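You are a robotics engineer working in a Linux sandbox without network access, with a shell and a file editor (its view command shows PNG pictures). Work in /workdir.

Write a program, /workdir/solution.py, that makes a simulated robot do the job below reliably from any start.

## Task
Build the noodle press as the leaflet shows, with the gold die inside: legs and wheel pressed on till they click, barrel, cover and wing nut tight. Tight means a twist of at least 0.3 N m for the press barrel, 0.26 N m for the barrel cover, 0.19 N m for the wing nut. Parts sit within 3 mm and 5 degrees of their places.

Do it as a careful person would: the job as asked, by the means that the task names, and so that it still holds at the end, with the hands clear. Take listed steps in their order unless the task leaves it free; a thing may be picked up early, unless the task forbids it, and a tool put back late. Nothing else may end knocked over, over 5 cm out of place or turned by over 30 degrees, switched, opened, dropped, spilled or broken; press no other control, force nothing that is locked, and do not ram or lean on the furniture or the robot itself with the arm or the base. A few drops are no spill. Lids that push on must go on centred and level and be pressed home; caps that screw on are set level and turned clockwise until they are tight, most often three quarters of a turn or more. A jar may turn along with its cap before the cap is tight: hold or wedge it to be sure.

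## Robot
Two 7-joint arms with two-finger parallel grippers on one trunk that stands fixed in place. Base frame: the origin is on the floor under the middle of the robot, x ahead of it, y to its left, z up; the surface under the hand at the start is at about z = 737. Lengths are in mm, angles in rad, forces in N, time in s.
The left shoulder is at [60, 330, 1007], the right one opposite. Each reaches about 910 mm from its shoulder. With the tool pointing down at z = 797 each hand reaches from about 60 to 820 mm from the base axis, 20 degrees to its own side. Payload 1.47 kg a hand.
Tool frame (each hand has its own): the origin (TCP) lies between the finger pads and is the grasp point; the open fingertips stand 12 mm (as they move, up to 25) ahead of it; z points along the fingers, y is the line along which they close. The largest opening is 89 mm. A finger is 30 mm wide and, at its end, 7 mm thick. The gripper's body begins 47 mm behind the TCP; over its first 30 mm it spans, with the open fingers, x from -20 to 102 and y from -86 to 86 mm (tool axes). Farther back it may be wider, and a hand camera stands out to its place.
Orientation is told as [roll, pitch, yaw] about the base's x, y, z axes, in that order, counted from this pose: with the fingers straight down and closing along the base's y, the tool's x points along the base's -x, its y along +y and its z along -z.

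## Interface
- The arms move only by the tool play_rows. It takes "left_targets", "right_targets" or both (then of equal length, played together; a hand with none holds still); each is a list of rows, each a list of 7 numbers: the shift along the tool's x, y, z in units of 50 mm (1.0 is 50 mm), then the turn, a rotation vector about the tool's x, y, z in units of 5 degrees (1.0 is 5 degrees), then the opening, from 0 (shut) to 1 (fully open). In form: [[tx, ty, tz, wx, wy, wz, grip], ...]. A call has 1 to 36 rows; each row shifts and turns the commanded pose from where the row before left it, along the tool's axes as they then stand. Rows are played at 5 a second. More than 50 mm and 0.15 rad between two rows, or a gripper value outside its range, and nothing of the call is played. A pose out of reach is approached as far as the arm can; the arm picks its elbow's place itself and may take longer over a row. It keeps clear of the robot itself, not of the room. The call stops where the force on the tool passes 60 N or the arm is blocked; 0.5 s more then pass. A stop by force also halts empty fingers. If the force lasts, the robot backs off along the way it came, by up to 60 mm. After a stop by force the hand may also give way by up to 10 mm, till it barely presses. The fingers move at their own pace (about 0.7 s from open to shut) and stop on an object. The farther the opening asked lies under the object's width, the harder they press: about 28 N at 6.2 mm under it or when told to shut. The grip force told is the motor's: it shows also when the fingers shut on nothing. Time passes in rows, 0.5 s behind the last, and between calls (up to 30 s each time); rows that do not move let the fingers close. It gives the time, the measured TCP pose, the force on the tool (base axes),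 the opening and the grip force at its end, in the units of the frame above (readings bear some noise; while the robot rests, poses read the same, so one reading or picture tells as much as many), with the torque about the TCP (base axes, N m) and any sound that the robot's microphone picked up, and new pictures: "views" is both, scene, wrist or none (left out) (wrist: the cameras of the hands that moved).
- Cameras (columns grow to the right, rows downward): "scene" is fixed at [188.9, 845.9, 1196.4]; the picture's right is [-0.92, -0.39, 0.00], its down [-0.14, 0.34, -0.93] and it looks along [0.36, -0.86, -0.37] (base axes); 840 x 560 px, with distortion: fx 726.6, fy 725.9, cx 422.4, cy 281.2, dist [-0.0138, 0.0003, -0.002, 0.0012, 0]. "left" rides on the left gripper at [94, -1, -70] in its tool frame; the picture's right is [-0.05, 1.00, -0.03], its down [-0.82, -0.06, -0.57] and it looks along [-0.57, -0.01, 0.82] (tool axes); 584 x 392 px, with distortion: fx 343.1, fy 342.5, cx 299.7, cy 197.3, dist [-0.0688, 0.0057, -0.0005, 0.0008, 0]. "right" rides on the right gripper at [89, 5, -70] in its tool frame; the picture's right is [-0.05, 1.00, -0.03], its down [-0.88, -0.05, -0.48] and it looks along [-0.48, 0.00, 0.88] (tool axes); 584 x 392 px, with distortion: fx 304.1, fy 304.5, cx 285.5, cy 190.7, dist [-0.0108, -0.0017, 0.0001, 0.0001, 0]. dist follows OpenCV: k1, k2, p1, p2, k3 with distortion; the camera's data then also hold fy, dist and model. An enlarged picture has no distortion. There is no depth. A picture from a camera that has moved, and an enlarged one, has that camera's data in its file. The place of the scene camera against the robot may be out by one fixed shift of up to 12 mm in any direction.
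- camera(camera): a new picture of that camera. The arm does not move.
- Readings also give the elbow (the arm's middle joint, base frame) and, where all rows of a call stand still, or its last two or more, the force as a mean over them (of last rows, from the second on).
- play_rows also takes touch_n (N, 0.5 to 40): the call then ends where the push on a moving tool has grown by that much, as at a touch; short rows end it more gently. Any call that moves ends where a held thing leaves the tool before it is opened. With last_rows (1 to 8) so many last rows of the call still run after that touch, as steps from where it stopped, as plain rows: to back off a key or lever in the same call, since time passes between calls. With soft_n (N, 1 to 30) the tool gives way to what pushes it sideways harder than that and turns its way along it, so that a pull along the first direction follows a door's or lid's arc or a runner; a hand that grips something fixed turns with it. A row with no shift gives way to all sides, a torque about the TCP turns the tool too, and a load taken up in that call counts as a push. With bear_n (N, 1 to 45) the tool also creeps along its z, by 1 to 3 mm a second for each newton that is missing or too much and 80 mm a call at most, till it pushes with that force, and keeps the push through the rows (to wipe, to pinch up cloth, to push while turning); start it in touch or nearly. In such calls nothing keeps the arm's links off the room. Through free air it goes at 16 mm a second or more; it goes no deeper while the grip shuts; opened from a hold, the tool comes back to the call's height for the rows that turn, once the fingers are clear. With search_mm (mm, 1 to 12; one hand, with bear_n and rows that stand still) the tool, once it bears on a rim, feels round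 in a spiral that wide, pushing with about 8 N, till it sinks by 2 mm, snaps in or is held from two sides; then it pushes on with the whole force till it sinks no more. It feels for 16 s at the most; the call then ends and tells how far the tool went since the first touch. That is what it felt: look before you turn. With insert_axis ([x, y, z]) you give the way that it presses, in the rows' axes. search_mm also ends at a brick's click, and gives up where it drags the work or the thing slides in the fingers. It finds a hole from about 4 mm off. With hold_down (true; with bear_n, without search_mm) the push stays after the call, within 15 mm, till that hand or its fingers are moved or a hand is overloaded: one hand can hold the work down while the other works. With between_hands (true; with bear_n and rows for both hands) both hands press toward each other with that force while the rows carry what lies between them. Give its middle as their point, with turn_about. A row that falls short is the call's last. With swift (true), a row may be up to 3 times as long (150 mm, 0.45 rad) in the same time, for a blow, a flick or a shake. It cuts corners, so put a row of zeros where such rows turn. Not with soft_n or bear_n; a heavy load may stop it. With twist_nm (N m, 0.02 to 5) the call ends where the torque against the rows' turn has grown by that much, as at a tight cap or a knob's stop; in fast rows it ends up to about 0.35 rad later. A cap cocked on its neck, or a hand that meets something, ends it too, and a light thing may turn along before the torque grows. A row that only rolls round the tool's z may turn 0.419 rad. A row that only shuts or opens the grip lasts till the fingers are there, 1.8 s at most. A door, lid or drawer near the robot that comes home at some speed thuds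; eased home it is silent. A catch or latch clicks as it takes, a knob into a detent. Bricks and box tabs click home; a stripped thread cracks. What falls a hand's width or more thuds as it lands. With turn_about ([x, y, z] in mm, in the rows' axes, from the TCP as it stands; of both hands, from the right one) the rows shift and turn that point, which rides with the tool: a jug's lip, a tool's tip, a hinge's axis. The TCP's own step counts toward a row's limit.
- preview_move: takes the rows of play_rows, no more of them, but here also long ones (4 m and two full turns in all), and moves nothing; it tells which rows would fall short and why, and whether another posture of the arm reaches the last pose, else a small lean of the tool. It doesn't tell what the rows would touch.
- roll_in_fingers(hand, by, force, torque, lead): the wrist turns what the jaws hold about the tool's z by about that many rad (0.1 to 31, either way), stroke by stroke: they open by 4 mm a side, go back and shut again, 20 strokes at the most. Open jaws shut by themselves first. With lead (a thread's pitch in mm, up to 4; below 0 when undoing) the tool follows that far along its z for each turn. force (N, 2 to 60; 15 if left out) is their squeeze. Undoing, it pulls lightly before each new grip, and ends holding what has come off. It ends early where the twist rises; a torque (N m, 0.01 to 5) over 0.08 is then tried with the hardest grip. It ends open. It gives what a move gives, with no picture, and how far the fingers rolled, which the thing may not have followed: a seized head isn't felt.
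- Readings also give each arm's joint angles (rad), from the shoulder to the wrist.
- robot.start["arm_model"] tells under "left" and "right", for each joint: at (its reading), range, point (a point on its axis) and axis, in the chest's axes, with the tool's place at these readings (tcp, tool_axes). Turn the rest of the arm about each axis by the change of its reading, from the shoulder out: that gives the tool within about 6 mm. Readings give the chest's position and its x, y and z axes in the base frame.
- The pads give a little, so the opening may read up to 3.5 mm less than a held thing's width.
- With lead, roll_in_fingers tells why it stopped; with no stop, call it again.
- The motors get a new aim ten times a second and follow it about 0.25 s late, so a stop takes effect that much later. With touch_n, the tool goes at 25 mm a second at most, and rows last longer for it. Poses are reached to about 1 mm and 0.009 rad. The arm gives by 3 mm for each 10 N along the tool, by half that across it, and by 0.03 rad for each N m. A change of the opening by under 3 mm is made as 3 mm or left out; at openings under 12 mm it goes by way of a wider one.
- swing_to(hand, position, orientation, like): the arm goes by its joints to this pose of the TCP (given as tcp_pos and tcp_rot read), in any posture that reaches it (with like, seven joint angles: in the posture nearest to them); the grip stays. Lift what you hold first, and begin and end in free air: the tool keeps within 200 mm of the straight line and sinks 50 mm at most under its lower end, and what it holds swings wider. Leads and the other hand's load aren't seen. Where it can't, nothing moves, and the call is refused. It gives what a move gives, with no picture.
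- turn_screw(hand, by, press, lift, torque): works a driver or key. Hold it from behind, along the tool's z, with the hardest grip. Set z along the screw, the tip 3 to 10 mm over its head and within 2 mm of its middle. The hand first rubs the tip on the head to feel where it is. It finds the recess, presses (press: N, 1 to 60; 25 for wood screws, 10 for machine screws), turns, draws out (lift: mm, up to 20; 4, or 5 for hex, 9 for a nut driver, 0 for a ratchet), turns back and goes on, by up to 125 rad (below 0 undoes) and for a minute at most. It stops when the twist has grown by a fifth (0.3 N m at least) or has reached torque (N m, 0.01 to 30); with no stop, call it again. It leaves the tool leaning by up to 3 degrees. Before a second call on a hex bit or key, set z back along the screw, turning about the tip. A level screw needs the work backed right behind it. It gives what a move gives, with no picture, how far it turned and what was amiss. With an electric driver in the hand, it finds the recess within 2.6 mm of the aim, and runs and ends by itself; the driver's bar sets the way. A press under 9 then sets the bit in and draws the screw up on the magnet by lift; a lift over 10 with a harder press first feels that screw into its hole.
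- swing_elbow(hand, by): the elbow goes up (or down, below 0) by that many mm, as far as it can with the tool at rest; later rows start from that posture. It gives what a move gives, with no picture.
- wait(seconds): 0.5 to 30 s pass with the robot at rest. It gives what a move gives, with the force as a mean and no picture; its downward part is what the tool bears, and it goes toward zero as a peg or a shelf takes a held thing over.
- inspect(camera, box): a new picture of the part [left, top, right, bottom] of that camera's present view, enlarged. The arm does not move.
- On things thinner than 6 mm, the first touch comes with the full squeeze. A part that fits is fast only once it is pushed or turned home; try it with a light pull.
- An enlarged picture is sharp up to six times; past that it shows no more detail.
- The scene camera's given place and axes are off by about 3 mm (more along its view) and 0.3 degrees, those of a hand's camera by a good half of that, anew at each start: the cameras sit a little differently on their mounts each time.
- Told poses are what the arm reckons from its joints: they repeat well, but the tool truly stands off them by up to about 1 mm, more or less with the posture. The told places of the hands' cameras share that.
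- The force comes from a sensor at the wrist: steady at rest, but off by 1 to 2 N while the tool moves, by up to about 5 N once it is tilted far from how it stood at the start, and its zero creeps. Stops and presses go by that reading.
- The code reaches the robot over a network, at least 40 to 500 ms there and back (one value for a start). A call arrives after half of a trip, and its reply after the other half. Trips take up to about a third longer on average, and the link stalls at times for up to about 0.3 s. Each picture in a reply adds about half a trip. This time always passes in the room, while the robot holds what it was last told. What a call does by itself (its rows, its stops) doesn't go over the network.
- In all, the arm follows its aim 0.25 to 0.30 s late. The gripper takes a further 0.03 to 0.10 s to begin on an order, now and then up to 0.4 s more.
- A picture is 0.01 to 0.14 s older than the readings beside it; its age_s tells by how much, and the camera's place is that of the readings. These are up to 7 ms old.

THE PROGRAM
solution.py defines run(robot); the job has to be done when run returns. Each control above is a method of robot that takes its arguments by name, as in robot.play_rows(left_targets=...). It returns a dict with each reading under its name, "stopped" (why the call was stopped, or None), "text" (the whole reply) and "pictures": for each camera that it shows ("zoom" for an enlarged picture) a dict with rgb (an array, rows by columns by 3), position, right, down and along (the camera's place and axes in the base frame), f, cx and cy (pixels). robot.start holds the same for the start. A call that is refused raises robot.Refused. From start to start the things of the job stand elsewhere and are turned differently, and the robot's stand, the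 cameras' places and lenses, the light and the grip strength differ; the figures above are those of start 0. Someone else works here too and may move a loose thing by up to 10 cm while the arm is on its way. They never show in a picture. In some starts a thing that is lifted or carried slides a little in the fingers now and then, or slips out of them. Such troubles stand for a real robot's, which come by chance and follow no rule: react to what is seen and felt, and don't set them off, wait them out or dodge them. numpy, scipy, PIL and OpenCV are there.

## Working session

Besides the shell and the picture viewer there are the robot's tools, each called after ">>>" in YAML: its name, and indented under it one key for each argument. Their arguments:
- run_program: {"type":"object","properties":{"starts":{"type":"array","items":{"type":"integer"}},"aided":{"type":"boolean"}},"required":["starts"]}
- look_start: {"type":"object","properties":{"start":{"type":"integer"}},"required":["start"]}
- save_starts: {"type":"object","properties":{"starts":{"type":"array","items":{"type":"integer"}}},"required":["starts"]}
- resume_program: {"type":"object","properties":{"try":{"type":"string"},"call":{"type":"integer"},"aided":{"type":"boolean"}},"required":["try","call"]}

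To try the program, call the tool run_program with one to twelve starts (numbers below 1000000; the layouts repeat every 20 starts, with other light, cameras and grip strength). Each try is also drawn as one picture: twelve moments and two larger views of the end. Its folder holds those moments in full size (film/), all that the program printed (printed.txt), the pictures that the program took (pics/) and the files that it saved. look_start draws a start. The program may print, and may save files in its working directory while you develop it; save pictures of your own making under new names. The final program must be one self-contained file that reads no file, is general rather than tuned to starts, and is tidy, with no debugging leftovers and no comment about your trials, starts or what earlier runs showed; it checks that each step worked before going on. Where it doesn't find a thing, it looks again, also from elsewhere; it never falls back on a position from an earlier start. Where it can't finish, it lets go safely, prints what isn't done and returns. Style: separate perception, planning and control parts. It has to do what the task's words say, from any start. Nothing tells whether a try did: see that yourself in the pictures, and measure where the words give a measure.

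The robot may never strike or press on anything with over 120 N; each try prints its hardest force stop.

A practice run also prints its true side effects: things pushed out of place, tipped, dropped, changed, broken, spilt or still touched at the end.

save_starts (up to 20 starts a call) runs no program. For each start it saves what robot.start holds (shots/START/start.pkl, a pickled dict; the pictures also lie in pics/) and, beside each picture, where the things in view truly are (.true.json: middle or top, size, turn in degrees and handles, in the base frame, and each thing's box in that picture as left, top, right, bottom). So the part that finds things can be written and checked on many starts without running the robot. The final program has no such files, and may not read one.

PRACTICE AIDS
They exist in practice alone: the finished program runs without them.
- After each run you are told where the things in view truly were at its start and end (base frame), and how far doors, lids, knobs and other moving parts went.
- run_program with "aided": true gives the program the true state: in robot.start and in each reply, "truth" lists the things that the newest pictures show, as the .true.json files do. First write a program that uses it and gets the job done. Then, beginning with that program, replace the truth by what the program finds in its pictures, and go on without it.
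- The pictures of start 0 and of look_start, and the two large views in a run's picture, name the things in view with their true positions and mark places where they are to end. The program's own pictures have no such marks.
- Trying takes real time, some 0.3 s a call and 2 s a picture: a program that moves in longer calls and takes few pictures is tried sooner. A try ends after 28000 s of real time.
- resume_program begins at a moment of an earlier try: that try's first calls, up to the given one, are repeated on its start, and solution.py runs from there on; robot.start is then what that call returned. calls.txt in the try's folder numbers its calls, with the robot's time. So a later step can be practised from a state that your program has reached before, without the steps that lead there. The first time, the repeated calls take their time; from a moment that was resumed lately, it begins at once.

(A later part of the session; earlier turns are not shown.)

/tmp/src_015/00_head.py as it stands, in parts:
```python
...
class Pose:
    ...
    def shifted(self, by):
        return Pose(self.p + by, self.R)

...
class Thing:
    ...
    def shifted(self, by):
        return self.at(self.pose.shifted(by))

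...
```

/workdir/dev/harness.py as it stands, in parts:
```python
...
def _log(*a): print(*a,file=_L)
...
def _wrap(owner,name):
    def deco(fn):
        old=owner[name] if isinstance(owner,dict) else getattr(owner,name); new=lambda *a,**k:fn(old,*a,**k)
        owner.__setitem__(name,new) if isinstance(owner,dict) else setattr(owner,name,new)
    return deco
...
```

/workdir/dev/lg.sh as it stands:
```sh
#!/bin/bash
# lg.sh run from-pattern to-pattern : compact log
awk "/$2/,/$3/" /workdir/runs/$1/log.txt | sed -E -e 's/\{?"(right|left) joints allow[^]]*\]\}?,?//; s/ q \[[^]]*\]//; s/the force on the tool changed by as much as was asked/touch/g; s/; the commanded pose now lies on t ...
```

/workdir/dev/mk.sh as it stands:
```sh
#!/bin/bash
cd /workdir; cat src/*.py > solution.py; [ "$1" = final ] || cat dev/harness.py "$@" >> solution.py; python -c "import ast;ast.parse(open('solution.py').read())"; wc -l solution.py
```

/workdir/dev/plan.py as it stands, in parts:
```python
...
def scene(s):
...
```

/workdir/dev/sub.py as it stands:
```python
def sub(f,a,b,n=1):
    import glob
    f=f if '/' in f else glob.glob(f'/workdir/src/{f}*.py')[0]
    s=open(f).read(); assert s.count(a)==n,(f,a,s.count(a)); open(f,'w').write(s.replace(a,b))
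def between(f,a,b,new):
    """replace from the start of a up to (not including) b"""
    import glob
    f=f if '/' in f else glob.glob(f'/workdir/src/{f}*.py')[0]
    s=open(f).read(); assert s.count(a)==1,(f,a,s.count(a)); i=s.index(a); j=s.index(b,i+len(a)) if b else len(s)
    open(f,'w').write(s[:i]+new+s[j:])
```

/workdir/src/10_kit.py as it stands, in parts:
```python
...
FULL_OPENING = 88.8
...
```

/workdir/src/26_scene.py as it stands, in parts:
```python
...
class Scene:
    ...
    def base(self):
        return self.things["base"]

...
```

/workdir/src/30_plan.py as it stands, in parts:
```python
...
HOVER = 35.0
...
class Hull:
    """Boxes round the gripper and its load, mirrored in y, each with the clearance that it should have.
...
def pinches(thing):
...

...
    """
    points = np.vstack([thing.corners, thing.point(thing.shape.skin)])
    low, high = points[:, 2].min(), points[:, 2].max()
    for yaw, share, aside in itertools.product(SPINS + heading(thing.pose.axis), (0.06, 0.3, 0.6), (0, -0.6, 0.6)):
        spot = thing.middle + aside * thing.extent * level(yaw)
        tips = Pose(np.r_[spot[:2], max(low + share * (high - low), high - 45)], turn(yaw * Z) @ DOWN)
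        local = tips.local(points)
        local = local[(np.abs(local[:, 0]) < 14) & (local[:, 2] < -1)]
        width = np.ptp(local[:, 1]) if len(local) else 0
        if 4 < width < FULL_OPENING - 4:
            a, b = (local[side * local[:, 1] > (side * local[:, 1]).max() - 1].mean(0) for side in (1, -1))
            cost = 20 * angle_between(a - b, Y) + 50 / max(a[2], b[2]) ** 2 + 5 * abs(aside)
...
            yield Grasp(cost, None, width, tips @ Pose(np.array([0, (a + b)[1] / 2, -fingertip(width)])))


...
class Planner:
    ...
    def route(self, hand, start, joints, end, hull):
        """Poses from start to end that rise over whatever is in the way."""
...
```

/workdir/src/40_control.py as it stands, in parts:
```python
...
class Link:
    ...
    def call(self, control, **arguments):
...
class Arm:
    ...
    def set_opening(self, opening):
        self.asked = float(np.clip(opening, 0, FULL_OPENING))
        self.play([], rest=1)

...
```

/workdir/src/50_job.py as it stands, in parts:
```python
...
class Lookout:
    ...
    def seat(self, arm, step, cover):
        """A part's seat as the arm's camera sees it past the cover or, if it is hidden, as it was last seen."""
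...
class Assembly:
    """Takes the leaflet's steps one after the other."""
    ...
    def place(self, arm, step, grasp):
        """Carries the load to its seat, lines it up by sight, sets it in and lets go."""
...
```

```bash
cd /workdir/dev; cat > e.py <<'EOF'
from sub import *
sub('30','''    """Grasps that pinch a thing from straight above, however it lies; skew, shallow and lopsided ones cost more."""
''','''    """Grasps that pinch a thing from straight above, however it lies.

    Skew, shallow and lopsided ones cost more, and so do those that touch it with the pads' edges only.
    """
''')
sub('30','''+ 5 * abs(aside)
''','''+ 5 * abs(aside)
            cost += (max(abs(a[0]), abs(b[0])) / 10) ** 8
''')
EOF
PYTHONPATH=. python e.py; cd ..; export OMP_NUM_THREADS=1 OPENBLAS_NUM_THREADS=1
cat > dev/drops.py <<'EOF'
_R=np.random.default_rng(int(time.time()*1000)%100000); _S['dropped']=set(); _S['tell']=0; _S['res']=[]
_SKIP=('leg 2','leg 3')
Assembly.tighten=lambda self,step:None
@_wrap(Assembly,'place')
def _(old,self,arm,step,grasp):
    if step.name not in _S['dropped'] and step.name not in _SKIP:
        _S['dropped'].add(step.name)
        way=self.planner.route(arm.hand,arm.tool,arm.joints,grasp.place.shifted((step.entry*self.scene.base.scale+HOVER)*Z),Hull(arm.opening,arm.opening,arm.load))
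        rows=arm.rows(way,30,.145); k=int(_R.integers(1,8)); w=min(1,(arm.opening+25)/FULL_OPENING); _log('## DROP',step.name,k)
        rows=[[*map(float,r),arm.asked/FULL_OPENING if i<k else w] for i,r in enumerate((rows+[[0]*6]*9)[:k+3])]
        self.link.call('play_rows',**{arm.hand+'_targets':rows}); arm.set_opening(0)
    return old(self,arm,step,grasp)
@_wrap(Assembly,'persist')
def _(old,self,step):
    n=len(_S.setdefault('setbacks',[])); ok='ok'
    try: old(self,step)
    except Setback as e:
        ok='FAIL'
        if step.name not in self.scene.things: self.scene.things[step.name]=self.scene.seat(step)
    more=[s.split(': ')[-1][:14] for s in _S['setbacks'][n+1:]]
    if more or ok!='ok': print(step.name,ok,more)
EOF
dev/mk.sh dev/drops.py; python dev/lint.py | head -3; (python dev/plan.py 0 1 2 4 5 6 7 8 9 & python dev/plan.py 10 11 12 13 14 15 16 18 19; wait) | grep -o "^[0-9]* \|RELAY[^;]*" | tr '\n' ' '
```

```text
2192 solution.py
undefined set()
unused ['__call__', '__matmul__']
long []
0  RELAY right 7 w20 10  RELAY left 4 w20 11  1  RELAY right 4 w19 2  RELAY left 9 w35 12  RELAY left 5 w10 4  13  RELAY left 6 w35 5  RELAY right 10 w10 14  RELAY right 5 w34 6  RELAY right 5 w19 15  7  RELAY right 4 w20 16  RELAY left 5 w36 8  RELAY right 8 w33 18  9  RELAY left 5 w36 19  RELAY right 5 w64 RELAY left 5 w35 
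```

>>> run_program:
  starts: [62,65,69,71]
  aided: true

```text
start 62: the program ran to its end; ended at 3057 s after 1422 calls; force stops 0; side effects: np spare w was dropped, not set down; picture: runs/023_start62/film.png
truly, at the start (base frame, mm): catch bowl middle [658.0, 296.0, 776.0], turned -119.0 degrees; collar plate middle [568.0, 144.0, 780.0], turned -3.0 degrees; gold noodle die middle [369.0, -250.0, 772.0], turned 169.0 degrees; sealing ring middle [495.0, 279.0, 770.0], turned -94.0 degrees; press piston middle [553.0, -317.0, 822.0], turned 71.0 degrees; washer middle [455.0, -292.0, 768.0], turned -82.0 degrees; white noodle die middle [374.0, -188.0, 772.0], turned -94.0 degrees; black noodle die middle [363.0, -335.0, 772.0], turned -94.0 degrees; press leg middle [376.0, 215.0, 798.0], turned -41.0 degrees; press leg middle [399.0, 168.0, 801.0], turned 93.0 degrees; press leg middle [395.0, 120.0, 801.0], turned -137.0 degrees; press leg middle [392.0, 71.0, 801.0], turned 74.0 degrees; press barrel middle [551.0, -252.0, 802.0], turned -10.0 degrees; barrel cover middle [562.0, -417.0, 771.0], turned -142.0 degrees; hand wheel middle [451.0, -370.0, 769.0], turned 94.0 degrees; wing nut middle [447.0, -245.0, 766.0], turned 15.0 degrees
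truly, at the end (base frame, mm): catch bowl middle [522.0, -52.0, 790.0], turned 167.0 degrees; collar plate middle [522.0, -51.0, 841.0], turned -5.0 degrees; sealing ring middle [523.0, -51.0, 855.0], turned -65.0 degrees; press piston middle [522.0, -51.0, 922.0], turned 100.0 degrees; washer middle [522.0, -52.0, 977.0], turned -96.0 degrees; white noodle die middle [421.0, -167.0, 764.0], turned -70.0 degrees; black noodle die middle [550.0, -147.0, 778.0], turned -159.0 degrees; press leg middle [572.0, -8.0, 801.0], turned -99.0 degrees; press leg middle [471.0, -95.0, 801.0], turned 62.0 degrees; press leg middle [478.0, -1.0, 801.0], turned -121.0 degrees; press leg middle [565.0, -101.0, 801.0], turned -17.0 degrees; press barrel middle [522.0, -51.0, 890.0], turned -34.0 degrees; barrel cover middle [522.0, -51.0, 941.0], turned -45.0 degrees; hand wheel middle [522.0, -51.0, 964.0], turned 94.0 degrees; wing nut middle [522.0, -51.0, 990.0], turned 42.0 degrees
gold die ok ['it slipped out']
sealing ring ok ['the fingers mi']
cover ok ["it doesn't sit"]
wheel FAIL ["it doesn't sit", "it doesn't sit", "it doesn't sit", "it doesn't sit", "it doesn't sit", "it doesn't sit", "it doesn't sit"]
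washer ok ['relay washer', 'no hand can ge', 'relay washer', 'no hand can ge', 'relay washer', 'no hand can ge', 'relay washer', 'no hand can ge', 'relay washer', 'no hand can ge']
wing nut ok ['it slipped out', 'relay wing nut', 'the fingers mi', 'relay wing nut', 'the fingers mi', 'relay wing nut', 'the fingers mi']
clock 3056.6 real 4250 calls 1422 tight None

start 65: the program ran to its end; ended at 3035 s after 1561 calls; force stops 0; side effects: none; picture: runs/023_start65/film.png
truly, at the start (base frame, mm): catch bowl middle [499.0, 404.0, 761.0], turned -124.0 degrees; collar plate middle [660.0, 244.0, 765.0], turned 43.0 degrees; gold noodle die middle [532.0, -186.0, 757.0], turned -87.0 degrees; sealing ring middle [594.0, 364.0, 755.0], turned -87.0 degrees; press piston middle [707.0, -241.0, 807.0], turned -59.0 degrees; washer middle [621.0, -206.0, 753.0], turned -106.0 degrees; white noodle die middle [526.0, -126.0, 757.0], turned 121.0 degrees; black noodle die middle [535.0, -259.0, 757.0], turned -87.0 degrees; press leg middle [510.0, 292.0, 786.0], turned -9.0 degrees; press leg middle [512.0, 243.0, 786.0], turned -87.0 degrees; press leg middle [492.0, 195.0, 783.0], turned -74.0 degrees; press leg middle [516.0, 146.0, 786.0], turned 46.0 degrees; press barrel middle [730.0, -173.0, 787.0], turned -132.0 degrees; barrel cover middle [736.0, -312.0, 756.0], turned 132.0 degrees; hand wheel middle [633.0, -290.0, 754.0], turned 106.0 degrees; wing nut middle [466.0, -17.0, 742.0], turned -3.0 degrees
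truly, at the end (base frame, mm): catch bowl middle [658.0, 40.0, 775.0], turned 155.0 degrees; collar plate middle [659.0, 40.0, 826.0], turned 3.0 degrees; gold noodle die middle [658.0, 40.0, 838.0], turned -19.0 degrees; sealing ring middle [659.0, 40.0, 840.0], turned -66.0 degrees; press piston middle [660.0, 40.0, 907.0], turned 142.0 degrees; washer middle [690.0, -173.0, 745.0], turned 125.0 degrees; white noodle die middle [628.0, -55.0, 763.0], turned 157.0 degrees; black noodle die middle [699.0, -51.0, 763.0], turned -31.0 degrees; press leg middle [614.0, -9.0, 786.0], turned 89.0 degrees; press leg middle [610.0, 85.0, 786.0], turned -24.0 degrees; press leg middle [708.0, -5.0, 786.0], turned 78.0 degrees; press leg middle [703.0, 89.0, 786.0], turned 102.0 degrees; press barrel middle [659.0, 40.0, 875.0], turned -49.0 degrees; barrel cover middle [659.0, 40.0, 926.0], turned -160.0 degrees; hand wheel middle [659.0, 40.0, 950.0], turned 40.0 degrees; wing nut middle [660.0, 40.0, 975.0], turned -117.0 degrees
bowl ok ['it slipped out']
piston ok ["it doesn't sit"]
wheel FAIL ["it doesn't sit", "it doesn't sit", "it doesn't sit", "it doesn't sit", "it doesn't sit", "it doesn't sit", "it doesn't sit"]
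washer FAIL ['it slipped out', 'relay washer', 'the fingers mi', 'relay washer', 'no hand can ge', 'relay washer', 'the fingers mi', 'relay washer', 'it slipped out', 'relay washer', 'no hand can ge', 'relay washer', 'it slipped out', 'relay washer', 'the fingers mi']
wing nut ok ['it slipped out', 't', 'relay wing nut', 'it slipped out', 'relay wing nut']
clock 3035.2 real 5151 calls 1561 tight None

start 69: the program ran to its end; ended at 2218 s after 1376 calls; force stops 0; side effects: none; picture: runs/023_start69/film.png
truly, at the start (base frame, mm): catch bowl middle [404.0, 149.0, 759.0], turned 139.0 degrees; collar plate middle [567.0, 13.0, 763.0], turned 179.0 degrees; gold noodle die middle [408.0, -401.0, 755.0], turned -12.0 degrees; sealing ring middle [518.0, 147.0, 753.0], turned -93.0 degrees; press piston middle [592.0, -478.0, 806.0], turned 6.0 degrees; washer middle [490.0, -436.0, 751.0], turned 106.0 degrees; white noodle die middle [405.0, -332.0, 755.0], turned -93.0 degrees; black noodle die middle [398.0, -481.0, 755.0], turned -93.0 degrees; press leg middle [425.0, 82.0, 785.0], turned 36.0 degrees; press leg middle [422.0, 32.0, 785.0], turned -93.0 degrees; press leg middle [420.0, -18.0, 785.0], turned 118.0 degrees; press leg middle [418.0, -68.0, 785.0], turned 77.0 degrees; press barrel middle [573.0, -368.0, 785.0], turned 130.0 degrees; barrel cover middle [607.0, -540.0, 754.0], turned 90.0 degrees; hand wheel middle [502.0, -507.0, 752.0], turned 10.0 degrees; wing nut middle [393.0, -261.0, 749.0], turned 65.0 degrees
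truly, at the end (base frame, mm): catch bowl middle [552.0, -189.0, 773.0], turned 79.0 degrees; collar plate middle [551.0, -190.0, 825.0], turned 87.0 degrees; sealing ring middle [552.0, -190.0, 839.0], turned 132.0 degrees; press piston middle [552.0, -190.0, 909.0], turned 62.0 degrees; washer middle [552.0, -190.0, 964.0], turned 125.0 degrees; white noodle die middle [512.0, -282.0, 761.0], turned -82.0 degrees; black noodle die middle [582.0, -286.0, 761.0], turned -9.0 degrees; press leg middle [506.0, -139.0, 785.0], turned -1.0 degrees; press leg middle [502.0, -235.0, 785.0], turned -127.0 degrees; press leg middle [602.0, -144.0, 785.0], turned 74.0 degrees; press leg middle [598.0, -239.0, 785.0], turned -24.0 degrees; press barrel middle [551.0, -190.0, 875.0], turned 152.0 degrees; barrel cover middle [551.0, -190.0, 927.0], turned 150.0 degrees; hand wheel middle [551.0, -190.0, 951.0], turned 33.0 degrees; wing nut middle [552.0, -190.0, 976.0], turned 13.0 degrees
piston ok ['relay piston', "it doesn't sit"]
cover ok ["it doesn't sit"]
wheel FAIL ["it doesn't sit", "it doesn't sit", "it doesn't sit", "it doesn't sit", "it doesn't sit", "it doesn't sit", "it doesn't sit"]
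washer ok ['the fingers mi']
wing nut ok ['it slipped out']
clock 2217.9 real 3808 calls 1376 tight None

start 71: the program ran to its end; ended at 3388 s after 1901 calls; force stops 0; side effects: none; picture: runs/023_start71/film.png
truly, at the start (base frame, mm): catch bowl middle [643.0, 331.0, 754.0], turned 108.0 degrees; collar plate middle [555.0, 154.0, 762.0], turned 12.0 degrees; gold noodle die middle [447.0, -280.0, 755.0], turned -84.0 degrees; sealing ring middle [474.0, 252.0, 752.0], turned -84.0 degrees; press piston middle [619.0, -296.0, 802.0], turned 118.0 degrees; washer middle [534.0, -294.0, 750.0], turned 102.0 degrees; white noodle die middle [439.0, -210.0, 755.0], turned -84.0 degrees; black noodle die middle [455.0, -350.0, 755.0], turned -84.0 degrees; press leg middle [397.0, 178.0, 782.0], turned -84.0 degrees; press leg middle [402.0, 131.0, 782.0], turned 46.0 degrees; press leg middle [387.0, 72.0, 779.0], turned -8.0 degrees; press leg middle [412.0, 37.0, 782.0], turned -84.0 degrees; press barrel middle [611.0, -229.0, 770.0], turned 168.0 degrees; barrel cover middle [663.0, -392.0, 754.0], turned -136.0 degrees; hand wheel middle [547.0, -398.0, 752.0], turned 130.0 degrees; wing nut middle [354.0, -100.0, 738.0], turned -171.0 degrees
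truly, at the end (base frame, mm): catch bowl middle [555.0, -56.0, 771.0], turned 40.0 degrees; collar plate middle [556.0, -55.0, 821.0], turned 7.0 degrees; gold noodle die middle [555.0, -55.0, 832.0], turned -25.0 degrees; sealing ring middle [556.0, -55.0, 834.0], turned -156.0 degrees; press piston middle [526.0, -160.0, 766.0], turned 47.0 degrees; washer middle [584.0, -232.0, 753.0], turned 106.0 degrees; white noodle die middle [478.0, -181.0, 747.0], turned -61.0 degrees; black noodle die middle [599.0, -142.0, 760.0], turned 48.0 degrees; press leg middle [515.0, -106.0, 782.0], turned -116.0 degrees; press leg middle [505.0, -16.0, 782.0], turned -67.0 degrees; press leg middle [595.0, -6.0, 782.0], turned -6.0 degrees; press leg middle [605.0, -96.0, 782.0], turned 180.0 degrees; press barrel middle [556.0, -55.0, 867.0], turned -129.0 degrees; barrel cover middle [660.0, -360.0, 754.0], turned -127.0 degrees; hand wheel middle [611.0, -220.0, 752.0], turned 125.0 degrees; wing nut middle [468.0, 117.0, 748.0], turned -174.0 degrees
white die ok ['the fingers mi']
piston FAIL ['it is nowhere ', 'it is nowhere ', 'it is nowhere ', 'it is nowhere ', 'it is nowhere ', 'it is nowhere ', 'it is nowhere ']
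cover FAIL ['the piston is ', 'the piston is ', 'the piston is ', 'the piston is ', 'the piston is ', 'the piston is ', 'the piston is ']
wheel FAIL ['no hand can ge', 'relay wheel', 'no hand can ge', 'relay wheel', 'no hand can ge', 'relay wheel', 'no hand can ge', 'relay wheel', 'no hand can ge', 'relay wheel', 'no hand can ge', 'relay wheel', 'no hand can ge', 'relay wheel', 'no hand can ge']
washer FAIL ['the fingers mi', 'relay washer', 'something is i', 'the fingers mi', 'something is i', 'something is i', 'something is i', 'something is i']
wing nut FAIL ['the fingers mi', 'relay wing nut', 'no hand can ge', 'relay wing nut', 'no hand can ge', 'relay wing nut', 'no hand can ge', 'relay wing nut', 'no hand can ge', 'relay wing nut', 'no hand can ge', 'relay wing nut', 'no hand can ge', 'relay wing nut', 'no hand can ge']
clock 3387.7 real 4191 calls 1901 tight None
```

```bash
cd /workdir; dev/lg.sh 023_start62 '== wheel mount' '== washer' | grep "seated" | head -3; dev/lg.sh 023_start62 '== washer mount' '== wing nut' | grep -v '^  \.\|follow' | cut -c1-170 | head -40; echo; dev/lg.sh 023_start65 '== washer mount' '== wing nut' | grep -v '^  \.\|follow' | cut -c1-170 | head -42; grep "SETBACK.*stopped" runs/023*/log.txt | cut -c1-200
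```

```text
 seated False [-2.6 -0.9 -7.9]
 seated False [-2.4 -0.0 -7.7]
 seated False [-2.4 0.1 -7.7]
== washer mount call 1172 clock 2339.5 real 3434
 recognise [1174, 1176] washer 0.84 [454.3 -293.6 768.2] t0.2 err[-0.7 -0.6 0.2] T0 guess [454.1 -292.9 767.9] [-0.22  0.41  0.22]
 plan right cost 4.9 lean 0 x 0 bite 3.5 arc 0
 track 1178 washer 0.87 [455.2 -294.1 768.2] t0.3 err[0.2 -1.1 0.2] T0 moved [0.8 -0.5 0.0]
## DROP washer 7
!! SETBACK it slipped out of the fingers
 recognise [1192, 1194] washer 0.63 [458.7 -162.8 758.8] t18.2 err[-16.3 65.2 -3.2] T9 guess [488.4 -172.9 773.4] [ 0.37  0.24 -0.14]
 plan NONE
 relay NONE w 0.0
 plan NONE
!! SETBACK no hand can get at it
 recognise [1201, 1203] washer 0.68 [458.0 -161.8 758.7] t16.0 err[-17.0 66.2 -3.3] T9 guess [458.7 -162.8 764.8] [ 0.37  0.2  -0.22]
 plan NONE
 relay NONE w 0.0
 plan NONE
!! SETBACK no hand can get at it
 recognise [1209, 1211] washer 0.67 [458.3 -162.3 759.4] t13.8 err[-16.7 65.7 -2.6] T9 guess [458.0 -161.8 764.7] [ 0.37  0.2  -0.23]
 plan NONE
 relay NONE w 0.0
 plan NONE
!! SETBACK no hand can get at it
 recognise [1217, 1219] washer 0.68 [455.1 -161.4 766.4] t7.9 err[-19.9 66.6 4.4] T9 guess [458.3 -162.3 765.4] [ 0.36  0.08 -0.05]
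 plan NONE
 relay NONE w 0.0
 plan NONE
!! SETBACK no hand can get at it
 recognise [1225, 1227] washer 0.68 [458.9 -162.4 765.0] t7.0 err[-16.1 65.6 3.0] T9 guess [455.1 -161.4 772.4] [ 0.43  0.17 -0.13]
 plan NONE
 relay NONE w 0.0
 plan NONE
!! SETBACK no hand can get at it
 recognise [1233, 1235] None guess [458.9 -162.4 771.0] None
 identify base [520.8 -52.8 773.6] 1.1750 [] doubt [('washer', 0.69, '[275 -211 783]'), ('washer', 0.68, '[259 -196 786]'), ('washer', 0.65, '[475 -228 761]'), ('washer',
 recognise [1257, 1259] None guess [275.1 -211.3 783.2] None
 recognise [1261, 1263] None guess [258.9 -195.9 786.3] None
 recognise [1265, 1267] washer 0.87 [474.6 -228.8 761.8] t9.1 err[-0.4 -0.8 -0.2] T9 guess [474.6 -227.8 761.2] [-0.21  0.38  0.06]
 recognise [1269, 1271] washer 0.85 [474.4 -228.5 761.2] t9.5 err[-0.6 -0.5 -0.8] T9 guess [474.6 -228.8 761.8] [-0.22  0.38  0.2 ]
 plan left cost 11.3 lean 8 x -8 bite 2.0 arc 0
 track 1275 washer 0.90 [475.0 -227.2 760.8] t9.4 err[-0.0 0.8 -1.2] T9 moved [0.6 1.3 -0.7]
 track 1282 washer 0.85 [522.4 -53.5 1029.2] t1.0 err[-0.6 1.5 -0.8] T1 moved [0.3 0.4 0.2]

== washer mount call 1196 clock 2206.0 real 4020
 recognise [1199, 1201] washer 0.87 [618.1 -184.8 746.7] t0.3 err[0.1 0.2 1.7] T180 guess [620.2 -205.9 751.8] [-0.19  0.34  0.31]
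 plan right cost 26.0 lean 8 x -8 bite 2.0 arc 0
 relay right cost 11.0 lean 0 x -0 bite 1.2 arc 0 w 23.2
 track 1203 washer 0.90 [618.3 -184.9 746.9] t0.4 err[0.3 0.1 1.9] T180 moved [0.3 -0.1 0.2]
!! SETBACK it slipped out of the fingers
 recognise [1220, 1222] washer 0.86 [662.4 -174.1 747.1] t0.4 err[0.4 -0.1 2.1] T180 guess [689.7 -168.0 746.0] [-0.17  0.35  0.28]
 plan right cost 23.0 lean 8 x -8 bite 2.0 arc 0
 relay right cost 9.5 lean -0 x 0 bite 1.2 arc 0 w 23.2
 track 1224 washer 0.92 [662.3 -174.3 747.1] t0.5 err[0.3 -0.3 2.1] T180 moved [-0.2 -0.2 0.0]
 recognise [1235, 1237] washer 0.86 [690.6 -167.8 746.7] t0.2 err[-0.4 0.2 1.7] T180 guess [691.1 -167.9 747.0] [-0.19  0.36  0.37]
 plan right cost 25.0 lean 8 x -8 bite 2.0 arc 0
 track 1239 washer 0.89 [690.8 -168.0 746.6] t0.2 err[-0.2 0.0 1.6] T180 moved [0.1 -0.2 -0.1]
!! SETBACK the fingers missed it
 recognise [1254, 1256] washer 0.87 [684.4 -173.5 746.3] t0.3 err[0.4 0.5 1.3] T180 guess [690.8 -168.0 746.6] [-0.18  0.37  0.29]
 plan right cost 29.6 lean 8 x -8 bite 2.0 arc 0
 relay right cost 11.6 lean -0 x 0 bite 1.2 arc 0 w 23.2
 track 1258 washer 0.89 [684.3 -174.0 746.8] t0.4 err[0.3 0.0 1.8] T180 moved [-0.1 -0.4 0.5]
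 recognise [1269, 1271] washer 0.87 [690.5 -167.0 746.1] t0.2 err[-0.5 -0.0 1.1] T180 guess [691.2 -167.4 746.5] [-0.19  0.38  0.28]
 plan NONE
!! SETBACK no hand can get at it
 recognise [1280, 1282] washer 0.88 [690.8 -167.1 746.7] t0.4 err[-0.2 -0.1 1.7] T180 guess [690.5 -167.0 746.1] [-0.19  0.39  0.27]
 plan right cost 25.7 lean 8 x -8 bite 2.0 arc 0
 relay right cost 10.4 lean -0 x 0 bite 1.2 arc 0 w 23.2
 track 1284 washer 0.90 [691.0 -167.3 747.0] t0.4 err[-0.0 -0.3 2.0] T180 moved [0.2 -0.2 0.3]
 recognise [1295, 1297] washer 0.83 [690.5 -169.0 746.7] t0.4 err[0.5 -0.0 1.7] T180 guess [690.8 -169.2 747.4] [-0.18  0.32  0.09]
 plan right cost 24.6 lean 8 x -8 bite 2.0 arc 0
 track 1299 washer 0.89 [690.7 -168.7 746.5] t0.2 err[0.7 0.3 1.5] T180 moved [0.2 0.3 -0.3]
!! SETBACK the fingers missed it
 recognise [1314, 1316] washer 0.87 [688.2 -169.0 746.9] t0.6 err[0.2 0.0 1.9] T180 guess [690.7 -168.7 746.5] [-0.18  0.38  0.29]
 plan right cost 23.8 lean 8 x -8 bite 2.0 arc 0
 relay right cost 9.8 lean -1 x 0 bite 1.3 arc 0 w 23.2
 track 1318 washer 0.91 [688.4 -168.8 747.0] t0.5 err[0.4 0.2 2.0] T180 moved [0.2 0.2 0.1]
 recognise [1329, 1331] washer 0.84 [690.7 -168.0 746.5] t0.5 err[-0.3 0.0 1.5] T180 guess [691.0 -168.4 747.3] [-0.18  0.32  0.09]
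 plan right cost 26.6 lean 8 x -8 bite 2.0 arc 0
 track 1333 washer 0.89 [691.2 -167.8 746.4] t0.3 err[0.2 0.2 1.4] T180 moved [0.5 0.1 -0.1]
## DROP washer 4
!! SETBACK it slipped out of the fingers
 recognise [1351, 1353] washer 0.86 [662.1 -101.0 746.3] t0.2 err[0.1 0.0 1.3] T180 guess [679.5 -107.2 746.4] [-0.19  0.28  0.34]
 plan left cost 28.6 lean 8 x -8 bite 2.0 arc 0
 relay right cost 13.0 lean 0 x -0 bite 1.2 arc 0 w 23.2
 track 1355 washer 0.88 [662.4 -100.9 746.5] t0.2 err[0.4 0.1 1.5] T180 moved [0.3 0.1 0.2]
runs/023_start65/log.txt:!! SETBACK the right arm was stopped: stopped in row 13 (right hand): the arm was blocked (forearm on something outside); the commanded pose is now the measured one
```

```bash
cd /workdir; dev/lg.sh 023_start65 '^  \. 1202 ' '^  \. 1210 ' | cut -c1-170; dev/lg.sh 023_start65 '^  \. 1226 ' '^  \. 1230 ' | cut -c1-170; dev/lg.sh 023_start65 '^  \. 1240 ' '^  \. 1244 ' | cut -c1-170;  dev/lg.sh 023_start65 '^  \. 1301 ' '^  \. 1304 ' | cut -c1-170; dev/lg.sh 023_start65 '^  \. 1335 ' '^  \. 1338 ' | cut -c1-170; grep gauge runs/023_start65/log.txt; echo; dev/lg.sh 022_start79 '^  \. 575 ' '== wing nut' | grep -v '^  \.\|follow' | cut -c1-150 | head -4;  dev/lg.sh 023_start69 '== washer mount' '== wing nut' | grep -v '^  \.\|follow' | cut -c1-150 | head -14; dev/lg.sh 023_start65 '== wing nut mount' 'forearm' | tail -12 | cut -c1-250
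```

```text
  . 1202 2224.2 r 5 [618.2 -185.2 825.2] [0.002 0.000 1.822] F [0.7 -0.4 -0.6] T [0.07 0.10 0.01] w 32.8 0.1 
 track 1203 washer 0.90 [618.3 -184.9 746.9] t0.4 err[0.3 0.1 1.9] T180 moved [0.3 -0.1 0.2]
  . 1204 2225.8 r 1 [619.3 -184.4 818.2] [0.000 0.000 1.822] F [0.5 0.0 -0.6] T [0.02 0.07 0.01] w 32.8 0.1 
  . 1205 2228.5 r 9 touch_n=6 [618.3 -184.8 773.2] [0.002 0.000 1.822] F [0.6 -0.2 -0.5] T [0.04 0.09 0.01] w 32.8 0.1 
  . 1206 2230.8 r 8 touch_n=2 [618.4 -184.7 768.8] [0.000 0.000 1.822] F [0.7 0.1 0.0] T [0.02 0.07 0.01] w 32.8 0.6 ST 8 : touch",  }
  . 1207 2232.0 r 1 [618.6 -184.7 769.3] [0.000 0.000 1.822] F [1.0 0.0 0.6] T [0.03 0.05 0.01] w 21.6 27.6 
  . 1208 2233.6 r 4 [618.0 -184.9 790.8] [0.000 0.000 1.822] F [0.7 -0.2 -0.6] T [0.05 0.09 0.00] w 21.6 28.2 
  . 1209 2235.4 r 6 [689.7 -167.9 803.8] [0.000 0.000 1.831] F [0.7 -0.2 -0.9] T [0.03 0.10 0.01] w 0.0 22.5 {'stopped': 'stopped in row 5 : the held thing left the tool;
!! SETBACK it slipped out of the fingers
  . 1210 2236.7 r 1 [689.7 -167.9 803.9] [-0.004 0.000 1.831] F [0.7 -0.2 -0.5] T [0.03 0.10 0.01] w 10.9 0.0 
  . 1226 2278.9 r 10 touch_n=6 [662.8 -174.0 773.7] [0.000 -0.002 -2.712] F [0.6 -0.2 -0.5] T [0.04 0.09 0.01] w 33.6 0.1 
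  . 1227 2281.2 r 8 touch_n=2 [661.8 -174.4 769.0] [0.000 -0.002 -2.712] F [0.9 -0.3 -0.4] T [0.06 0.11 0.01] w 33.6 0.1 ST 7 : touch",  }
  . 1228 2282.4 r 1 [661.8 -174.1 769.5] [0.000 -0.002 -2.712] F [0.3 0.2 0.6] T [0.06 0.09 0.01] w 22.7 28.0 
  . 1229 2284.1 r 4 [662.0 -174.8 791.2] [0.000 -0.002 -2.712] F [0.7 -0.3 -0.7] T [0.05 0.11 0.00] w 22.7 27.7 
  . 1230 2285.8 r 4 [691.0 -168.0 803.7] [0.000 -0.002 -2.712] F [0.6 -0.5 -0.6] T [0.08 0.08 0.02] w 22.7 28.3 
  . 1240 2311.3 r 1 [692.3 -168.5 818.3] [-0.004 0.141 -0.702] F [0.5 -0.4 -0.3] T [0.08 0.07 0.01] w 33.3 0.0 
  . 1241 2314.2 r 10 touch_n=6 [686.9 -164.5 772.1] [0.004 0.138 -0.691] F [0.6 -0.2 -0.5] T [0.05 0.09 0.02] w 33.3 0.0 
  . 1242 2315.9 r 8 touch_n=2 [687.1 -164.9 770.6] [0.004 0.138 -0.693] F [0.1 -0.5 0.0] T [0.08 0.06 0.00] w 33.6 0.1 ST 5 : touch",  }
  . 1243 2317.3 r 1 [688.0 -165.0 773.1] [0.005 0.134 -0.693] F [1.0 -0.7 2.9] T [0.02 0.06 0.01] w 0.0 22.4 
  . 1244 2318.5 r 1 [686.6 -164.4 772.7] [0.005 0.132 -0.691] F [0.5 0.0 3.6] T [0.02 0.13 0.00] w 33.3 0.2 
  . 1301 2455.6 r 10 touch_n=6 [690.5 -173.1 773.0] [0.000 0.136 1.496] F [0.6 -0.1 -0.3] T [0.01 0.09 0.00] w 33.3 0.0 
  . 1302 2457.5 r 8 touch_n=2 [691.0 -173.0 770.6] [0.000 0.136 1.496] F [0.6 -0.2 0.1] T [0.02 0.08 0.00] w 33.3 0.1 ST 6 : touch",  }
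  . 1303 2459.3 r 1 [691.3 -172.6 773.0] [-0.003 0.134 1.495] F [1.3 0.1 2.8] T [0.07 0.06 -0.01] w 0.0 22.1 
  . 1304 2460.8 r 1 [690.6 -173.2 770.6] [0.002 0.136 1.496] F [0.1 -0.4 0.4] T [0.05 0.09 0.00] w 32.8 0.1 
  . 1335 2536.7 r 10 touch_n=6 [692.7 -173.7 772.0] [-0.004 0.133 1.845] F [0.4 -0.3 -0.4] T [0.04 0.06 0.01] w 33.9 0.1 
  . 1336 2538.4 r 8 touch_n=2 [693.0 -173.3 770.7] [-0.004 0.133 1.846] F [0.2 -0.3 0.2] T [0.03 0.05 0.01] w 33.9 0.1 ST 4 : touch",  }
  . 1337 2539.8 r 1 [693.2 -173.0 771.7] [-0.004 0.133 1.846] F [0.6 -0.1 1.7] T [0.05 0.05 0.01] w 21.6 28.1 
  . 1338 2541.4 r 4 [692.3 -173.1 792.2] [-0.004 0.133 1.846] F [0.5 -0.3 -0.4] T [0.05 0.06 0.01] w 21.6 27.5 
 gauge [657.7 40.5 758.1] 1.1676

 recognise [582, 584] washer 0.86 [566.4 -317.8 744.8] t0.6 err[1.4 -0.8 0.8] T0 guess [572.6 -293.6 745.0] [-0.16  0.28  0.05]
 plan right cost 18.3 lean -0 x 0 bite 2.0 arc 0
 track 586 washer 0.89 [566.3 -318.0 745.2] t0.5 err[1.3 -1.0 1.2] T0 moved [-0.1 -0.2 0.2]
 track 593 washer 0.87 [621.1 -104.2 1000.8] t0.3 err[0.1 -1.2 -0.2] T1 moved [-0.7 -0.4 -1.8]
== washer mount call 1195 clock 1883.9 real 3299
 recognise [1197, 1199] washer 0.83 [490.4 -435.6 750.6] t0.4 err[0.4 0.4 -0.4] T0 guess [490.6 -435.9 751.1] [-0.2   0.43  0.43]
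 plan right cost 4.2 lean -0 x 0 bite 3.5 arc 0
 track 1201 washer 0.84 [490.2 -435.7 750.7] t0.3 err[0.2 0.3 -0.3] T0 moved [-0.2 -0.1 0.1]
## DROP washer 7
!! SETBACK it slipped out of the fingers
 recognise [1215, 1217] None guess [518.9 -321.4 756.9] None
 identify base [551.5 -188.9 756.1] 1.1936 [('washer', 0.74)] doubt []
 recognise [1239, 1241] washer 0.83 [491.6 -405.1 743.8] t0.4 err[0.6 -0.1 0.8] T180 guess [491.8 -404.9 743.2] [-0.2   0.45  0.23]
 plan right cost 12.5 lean -0 x 0 bite 2.0 arc 0
 track 1243 washer 0.89 [491.8 -405.3 743.6] t0.3 err[0.8 -0.3 0.6] T180 moved [0.2 -0.3 -0.3]
!! SETBACK the fingers missed it
 recognise [1255, 1257] washer 0.82 [481.2 -406.6 743.9] t0.4 err[0.2 -0.6 0.9] T180 guess [491.8 -405.3 743.6] [-0.2   0.43  0.38]
 plan right cost 12.3 lean 0 x -0 bite 2.0 arc 0
  . 1452 2810.2 r 2 [699.8 -276.5 818.6] [0.014 -0.007 1.569] F [-0.1 0.0 -0.4] T [0.01 -0.02 0.01] w 45.9 0.0 
  . 1453 2813.0 r 10 touch_n=6 [699.1 -276.9 773.3] [0.012 0.002 1.569] F [0.2 -0.1 -0.2] T [0.02 0.02 0.02] w 45.9 0.0 
  . 1454 2815.5 r 8 touch_n=2 [699.3 -277.2 768.0] [0.012 0.002 1.569] F [-0.2 -0.1 -0.2] T [0.02 0.01 0.02] w 45.9 0.0 ST 8 : touch",  }
  . 1455 2816.7 r 1 [699.8 -277.2 768.9] [0.009 0.000 1.569] F [1.7 0.4 1.6] T [0.06 0.00 0.00] w 36.7 28.3 
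  . 1456 2818.4 r 4 [699.6 -277.3 789.5] [0.010 0.002 1.569] F [0.0 0.0 -1.0] T [0.00 0.00 0.01] w 36.7 27.8 
## DROP wing nut 5
  . 1457 2820.9 r 8 [676.3 -151.8 893.5] [-0.552 0.587 1.815] F [0.1 -0.1 -0.6] T [-0.01 -0.05 0.01] w 61.6 0.1 
  . 1458 2822.3 r 1 [676.4 -151.0 893.2] [-0.550 0.587 1.815] F [0.1 -0.1 -0.6] T [-0.03 -0.06 0.01] w 0.0 22.8 
!! SETBACK it slipped out of the fingers
  . 1459 2823.6 r 1 [676.4 -151.0 893.2] [-0.550 0.587 1.815] F [0.0 0.0 -0.5] T [-0.03 -0.05 0.00] w 10.9 0.1 
  . 1460 2827.4 r 15 touch_n=8 [636.2 -130.0 938.9] [-0.550 0.587 1.815] F [0.3 0.1 -0.6] T [-0.04 -0.02 -0.01] w 10.9 0.0 
  . 1461 2831.0 r 13 [329.1 -411.1 1077.8] [0.018 0.051 3.079] F [0.2 0.0 -0.9] T [0.01 0.02 0.01] w 10.9 0.0 {'stopped': 'stopped in row 13 : the arm was blocked (forearm on something outside); the commanded pose is now the measured one',  'the righ
```

```bash
cd /workdir; dev/lg.sh 023_start69 '^  \. 1245 ' '^  \. 1248 ' | cut -c1-170; dev/lg.sh 023_start69 '^  \. 1261 ' '^  \. 1264 ' | cut -c1-170; dev/lg.sh 022_start79 '^  \. 588 ' '^  \. 591 ' | cut -c1-170; awk '$2>=1380 && $2<=1470 && /^  \./ && $5=="r"' runs/023_start65/log.txt | sed -E 's/ F \[.* q / q /; s/\{.*//' | awk '$6>3' | cut -c1-150; grep -c . runs/023_start65/calls.txt; sed -n 1461,1462p runs/023_start65/calls.txt | cut -c1-300
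```

```text
  . 1245 1953.5 r 9 touch_n=6 [491.8 -405.1 769.1] [-0.012 0.003 1.517] F [0.6 -0.1 0.4] T [0.04 0.08 0.02] w 33.9 0.0 
  . 1246 1955.1 r 8 touch_n=2 [491.6 -405.2 766.2] [-0.012 0.002 1.517] F [0.4 -0.2 0.3] T [0.04 0.04 0.03] w 33.9 0.0 ST 5 : touch",  }
  . 1247 1956.2 r 1 [492.5 -405.3 768.5] [-0.014 0.003 1.517] F [-0.8 -0.3 5.4] T [0.03 0.02 0.02] w 0.0 22.2 
  . 1248 1957.9 r 1 [492.4 -405.0 768.9] [-0.011 0.002 1.517] F [0.7 0.0 1.9] T [0.05 0.03 0.02] w 33.9 0.0 
  . 1261 1986.2 r 9 touch_n=6 [480.7 -406.6 769.4] [-0.002 -0.010 -1.499] F [0.1 0.0 0.4] T [0.01 0.00 0.02] w 33.6 0.0 
  . 1262 1988.0 r 8 touch_n=2 [480.6 -406.5 766.3] [-0.002 -0.010 -1.499] F [-0.5 0.0 0.6] T [0.02 -0.07 0.02] w 33.6 0.1 ST 6 : touch",  }
  . 1263 1989.1 r 1 [480.8 -406.5 766.8] [0.000 -0.010 -1.499] F [0.4 -0.2 1.6] T [0.06 -0.05 0.01] w 22.4 27.9 
  . 1264 1990.6 r 4 [480.1 -407.0 788.0] [-0.002 -0.010 -1.499] F [-0.1 -0.3 0.5] T [0.06 -0.01 0.02] w 22.4 27.7 
  . 588 1083.5 r 10 touch_n=6 [566.2 -317.8 770.9] [0.010 -0.003 -1.787] F [0.2 -0.4 0.4] T [0.08 0.02 -0.01] w 32.8 0.1 
  . 589 1085.1 r 8 touch_n=2 [566.4 -317.7 767.8] [0.010 -0.003 -1.787] F [0.2 -0.6 0.7] T [0.11 0.03 -0.01] w 32.8 0.0 ST 5 : touch",  }
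  . 590 1086.1 r 1 [566.5 -317.6 768.2] [0.010 -0.003 -1.787] F [0.0 -0.2 1.5] T [0.09 0.03 -0.01] w 23.1 28.6 
  . 591 1087.5 r 4 [566.6 -317.9 790.5] [0.010 -0.003 -1.787] F [0.3 -0.6 0.1] T [0.11 0.04 -0.01] w 23.1 27.9 
  . 1382 2655.9 play r 10 touch_n=6 [690.5 -167.4 773.5] [0.002 -0.002 -2.892] q [0.1 0.9 0.2 1.4 -0.2 0.9 0.1] 
  . 1383 2658.1 play r 8 touch_n=2 [690.9 -167.2 768.9] [0.002 -0.002 -2.892] q [0.1 0.9 0.2 1.4 -0.2 0.9 0.1] 
  . 1385 2661.1 play r 4 [690.7 -168.3 791.2] [0.002 0.000 -2.883] q [0.1 0.8 0.2 1.4 -0.2 1.0 0.1] 
  . 1387 2666.2 play r 15 touch_n=8 [690.6 -168.0 856.1] [0.002 0.000 -2.883] q [0.1 0.7 0.2 1.3 -0.2 1.1 0.1] 
  . 1388 2670.0 play r 15 [309.6 -429.6 1086.4] [0.000 -0.002 3.140] q [-0.3 -0.7 -0.1 2.3 -0.0 1.6 -0.3] 
  . 1394 2687.3 play r 17 [694.0 -164.2 843.5] [0.005 0.002 -2.620] q [0.1 0.8 0.2 1.3 -0.2 1.1 -0.2] 
  . 1396 2691.4 play r 14 [694.8 -173.4 843.8] [0.000 -0.001 2.098] q [0.3 0.8 -0.1 1.3 0.1 1.1 1.2] 
  . 1398 2698.5 play r 17 [689.7 -167.5 825.7] [-0.003 -0.002 -2.141] q [0.0 0.8 0.3 1.3 -0.3 1.1 -0.6] 
  . 1401 2703.2 play r 10 touch_n=6 [690.1 -166.8 773.4] [0.000 0.004 -2.143] q [0.0 0.9 0.3 1.4 -0.3 0.9 -0.6] 
  . 1402 2705.3 play r 8 touch_n=2 [690.7 -167.4 768.9] [0.000 0.004 -2.143] q [0.0 0.9 0.3 1.4 -0.3 0.9 -0.6] 
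  . 1404 2708.4 play r 4 [689.9 -167.1 790.9] [0.000 0.005 -2.150] q [0.0 0.8 0.3 1.4 -0.3 1.0 -0.6] 
  . 1405 2710.0 play r 4 [691.0 -168.9 804.4] [-0.002 0.000 -2.138] q [0.0 0.8 0.3 1.3 -0.3 1.0 -0.6] 
  . 1406 2714.0 play r 15 touch_n=3 [691.1 -168.6 769.4] [-0.002 0.000 -2.138] q [0.0 0.9 0.3 1.4 -0.3 0.9 -0.6] 
  . 1408 2719.0 play r 15 touch_n=8 [691.1 -168.2 834.3] [-0.002 0.000 -2.138] q [0.0 0.8 0.3 1.3 -0.2 1.1 -0.6] 
  . 1409 2720.7 play r 4 [693.2 -164.0 844.5] [0.004 -0.004 -2.358] q [0.1 0.8 0.3 1.3 -0.2 1.1 -0.4] 
  . 1411 2724.8 play r 14 [696.0 -173.5 844.2] [0.000 -0.003 2.360] q [0.3 0.8 -0.0 1.3 0.0 1.1 1.0] 
  . 1413 2729.2 play r 7 [686.8 -167.8 825.8] [0.000 0.148 3.021] q [0.2 0.7 0.1 1.6 -0.1 0.8 0.5] 
  . 1416 2733.4 play r 9 touch_n=6 [695.2 -169.6 772.5] [-0.007 0.143 3.019] q [0.2 0.8 0.1 1.5 -0.1 0.7 0.5] 
  . 1417 2735.2 play r 8 touch_n=2 [694.9 -169.3 770.7] [-0.007 0.143 3.019] q [0.2 0.8 0.1 1.5 -0.1 0.7 0.5] 
  . 1420 2741.7 play r 15 touch_n=8 [686.0 -168.8 835.3] [-0.008 0.145 3.019] q [0.2 0.6 0.1 1.6 -0.1 0.8 0.5] 
  . 1421 2744.9 play r 12 [474.2 -12.6 846.5] [0.005 -0.002 -2.878] q [0.4 0.3 0.3 2.0 -0.1 0.8 0.5] 
  . 1423 2749.0 play r 14 [462.2 -7.7 846.6] [0.000 0.004 -1.309] q [0.2 0.3 0.5 2.0 -0.2 0.8 -1.0] 
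  . 1425 2753.8 play r 16 [452.0 -11.5 823.8] [0.002 -0.005 3.129] q [0.5 0.3 0.2 2.1 -0.1 0.8 0.8] 
  . 1428 2758.2 play r 9 touch_n=6 [450.9 -11.8 766.6] [0.000 0.002 3.122] q [0.5 0.4 0.2 2.1 -0.1 0.6 0.8] 
  . 1430 2761.1 play r 4 [450.5 -11.7 789.1] [0.000 0.000 3.122] q [0.5 0.4 0.2 2.1 -0.1 0.7 0.8] 
  . 1431 2766.6 play r 23 [683.9 -257.7 813.7] [-0.031 0.002 3.122] q [0.0 0.7 0.1 1.5 -0.0 0.9 0.1] 
  . 1432 2770.7 play r 15 touch_n=3 [684.2 -257.3 777.0] [-0.031 0.002 3.124] q [0.0 0.8 0.1 1.5 -0.0 0.9 0.1] 
  . 1434 2775.7 play r 15 touch_n=8 [683.7 -259.3 842.0] [-0.031 0.002 3.122] q [0.0 0.7 0.1 1.5 -0.0 1.0 0.1] 
  . 1437 2781.4 play r 14 [693.9 -245.9 855.9] [0.003 -0.002 -1.571] q [-0.1 0.7 0.4 1.4 -0.3 1.1 -1.3] 
  . 1439 2783.6 play r 4 [695.8 -283.2 834.9] [0.002 0.007 -1.572] q [-0.2 0.7 0.3 1.4 -0.3 1.0 -1.4] 
  . 1442 2787.9 play r 7 [694.6 -278.9 789.6] [0.000 -0.002 -1.580] q [-0.2 0.8 0.3 1.4 -0.3 0.9 -1.3] 
  . 1443 2792.3 play r 21 touch_n=2 [697.4 -284.4 775.8] [0.000 0.000 -1.580] q [-0.2 0.8 0.3 1.4 -0.3 0.9 -1.3] 
  . 1444 2794.5 play r 7 [697.3 -284.7 779.7] [0.000 0.000 -1.580] q [-0.2 0.8 0.3 1.4 -0.3 0.9 -1.3] 
  . 1445 2798.4 play r 15 touch_n=8 [697.9 -284.3 844.9] [0.000 0.000 -1.580] q [-0.2 0.7 0.3 1.4 -0.3 1.1 -1.3] 
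  . 1446 2800.0 play r 4 [699.0 -253.8 856.3] [-0.002 -0.002 -1.831] q [-0.1 0.7 0.3 1.4 -0.2 1.1 -1.1] 
  . 1448 2804.1 play r 14 [709.3 -265.2 856.3] [0.002 -0.002 2.876] q [0.1 0.7 0.0 1.3 -0.0 1.1 0.4] 
  . 1450 2808.5 play r 12 [700.3 -278.7 826.3] [0.014 -0.007 1.576] q [0.2 0.8 -0.2 1.4 0.2 1.0 1.5] 
  . 1453 2813.0 play r 10 touch_n=6 [699.1 -276.9 773.3] [0.012 0.002 1.569] q [0.2 0.8 -0.2 1.4 0.2 0.9 1.5] 
  . 1454 2815.5 play r 8 touch_n=2 [699.3 -277.2 768.0] [0.012 0.002 1.569] q [0.2 0.8 -0.2 1.4 0.2 0.9 1.5] 
  . 1456 2818.4 play r 4 [699.6 -277.3 789.5] [0.010 0.002 1.569] q [0.3 0.8 -0.2 1.4 0.2 1.0 1.5] 
  . 1457 2820.9 play r 8 [676.3 -151.8 893.5] [-0.552 0.587 1.815] q [1.1 0.6 -0.9 1.9 -0.6 0.4 2.1] 
  . 1460 2827.4 play r 15 touch_n=8 [636.2 -130.0 938.9] [-0.550 0.587 1.815] q [1.3 0.4 -1.0 2.0 -0.6 0.5 2.2] 
  . 1461 2831.0 play r 13 [329.1 -411.1 1077.8] [0.018 0.051 3.079] q [1.1 -1.2 -0.7 2.3 -0.7 1.9 0.6] 
  . 1468 2851.0 play r 17 [693.6 -139.6 859.5] [-0.005 0.002 -2.622] q [0.1 0.8 0.3 1.2 -0.3 1.2 -0.1] 
  . 1470 2855.0 play r 14 [691.8 -155.0 858.1] [0.002 0.002 2.099] q [0.2 0.8 0.1 1.3 -0.1 1.1 1.3] 
1561
1461 2831.0 s play_rows
1462 2833.8 s swing_to
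```

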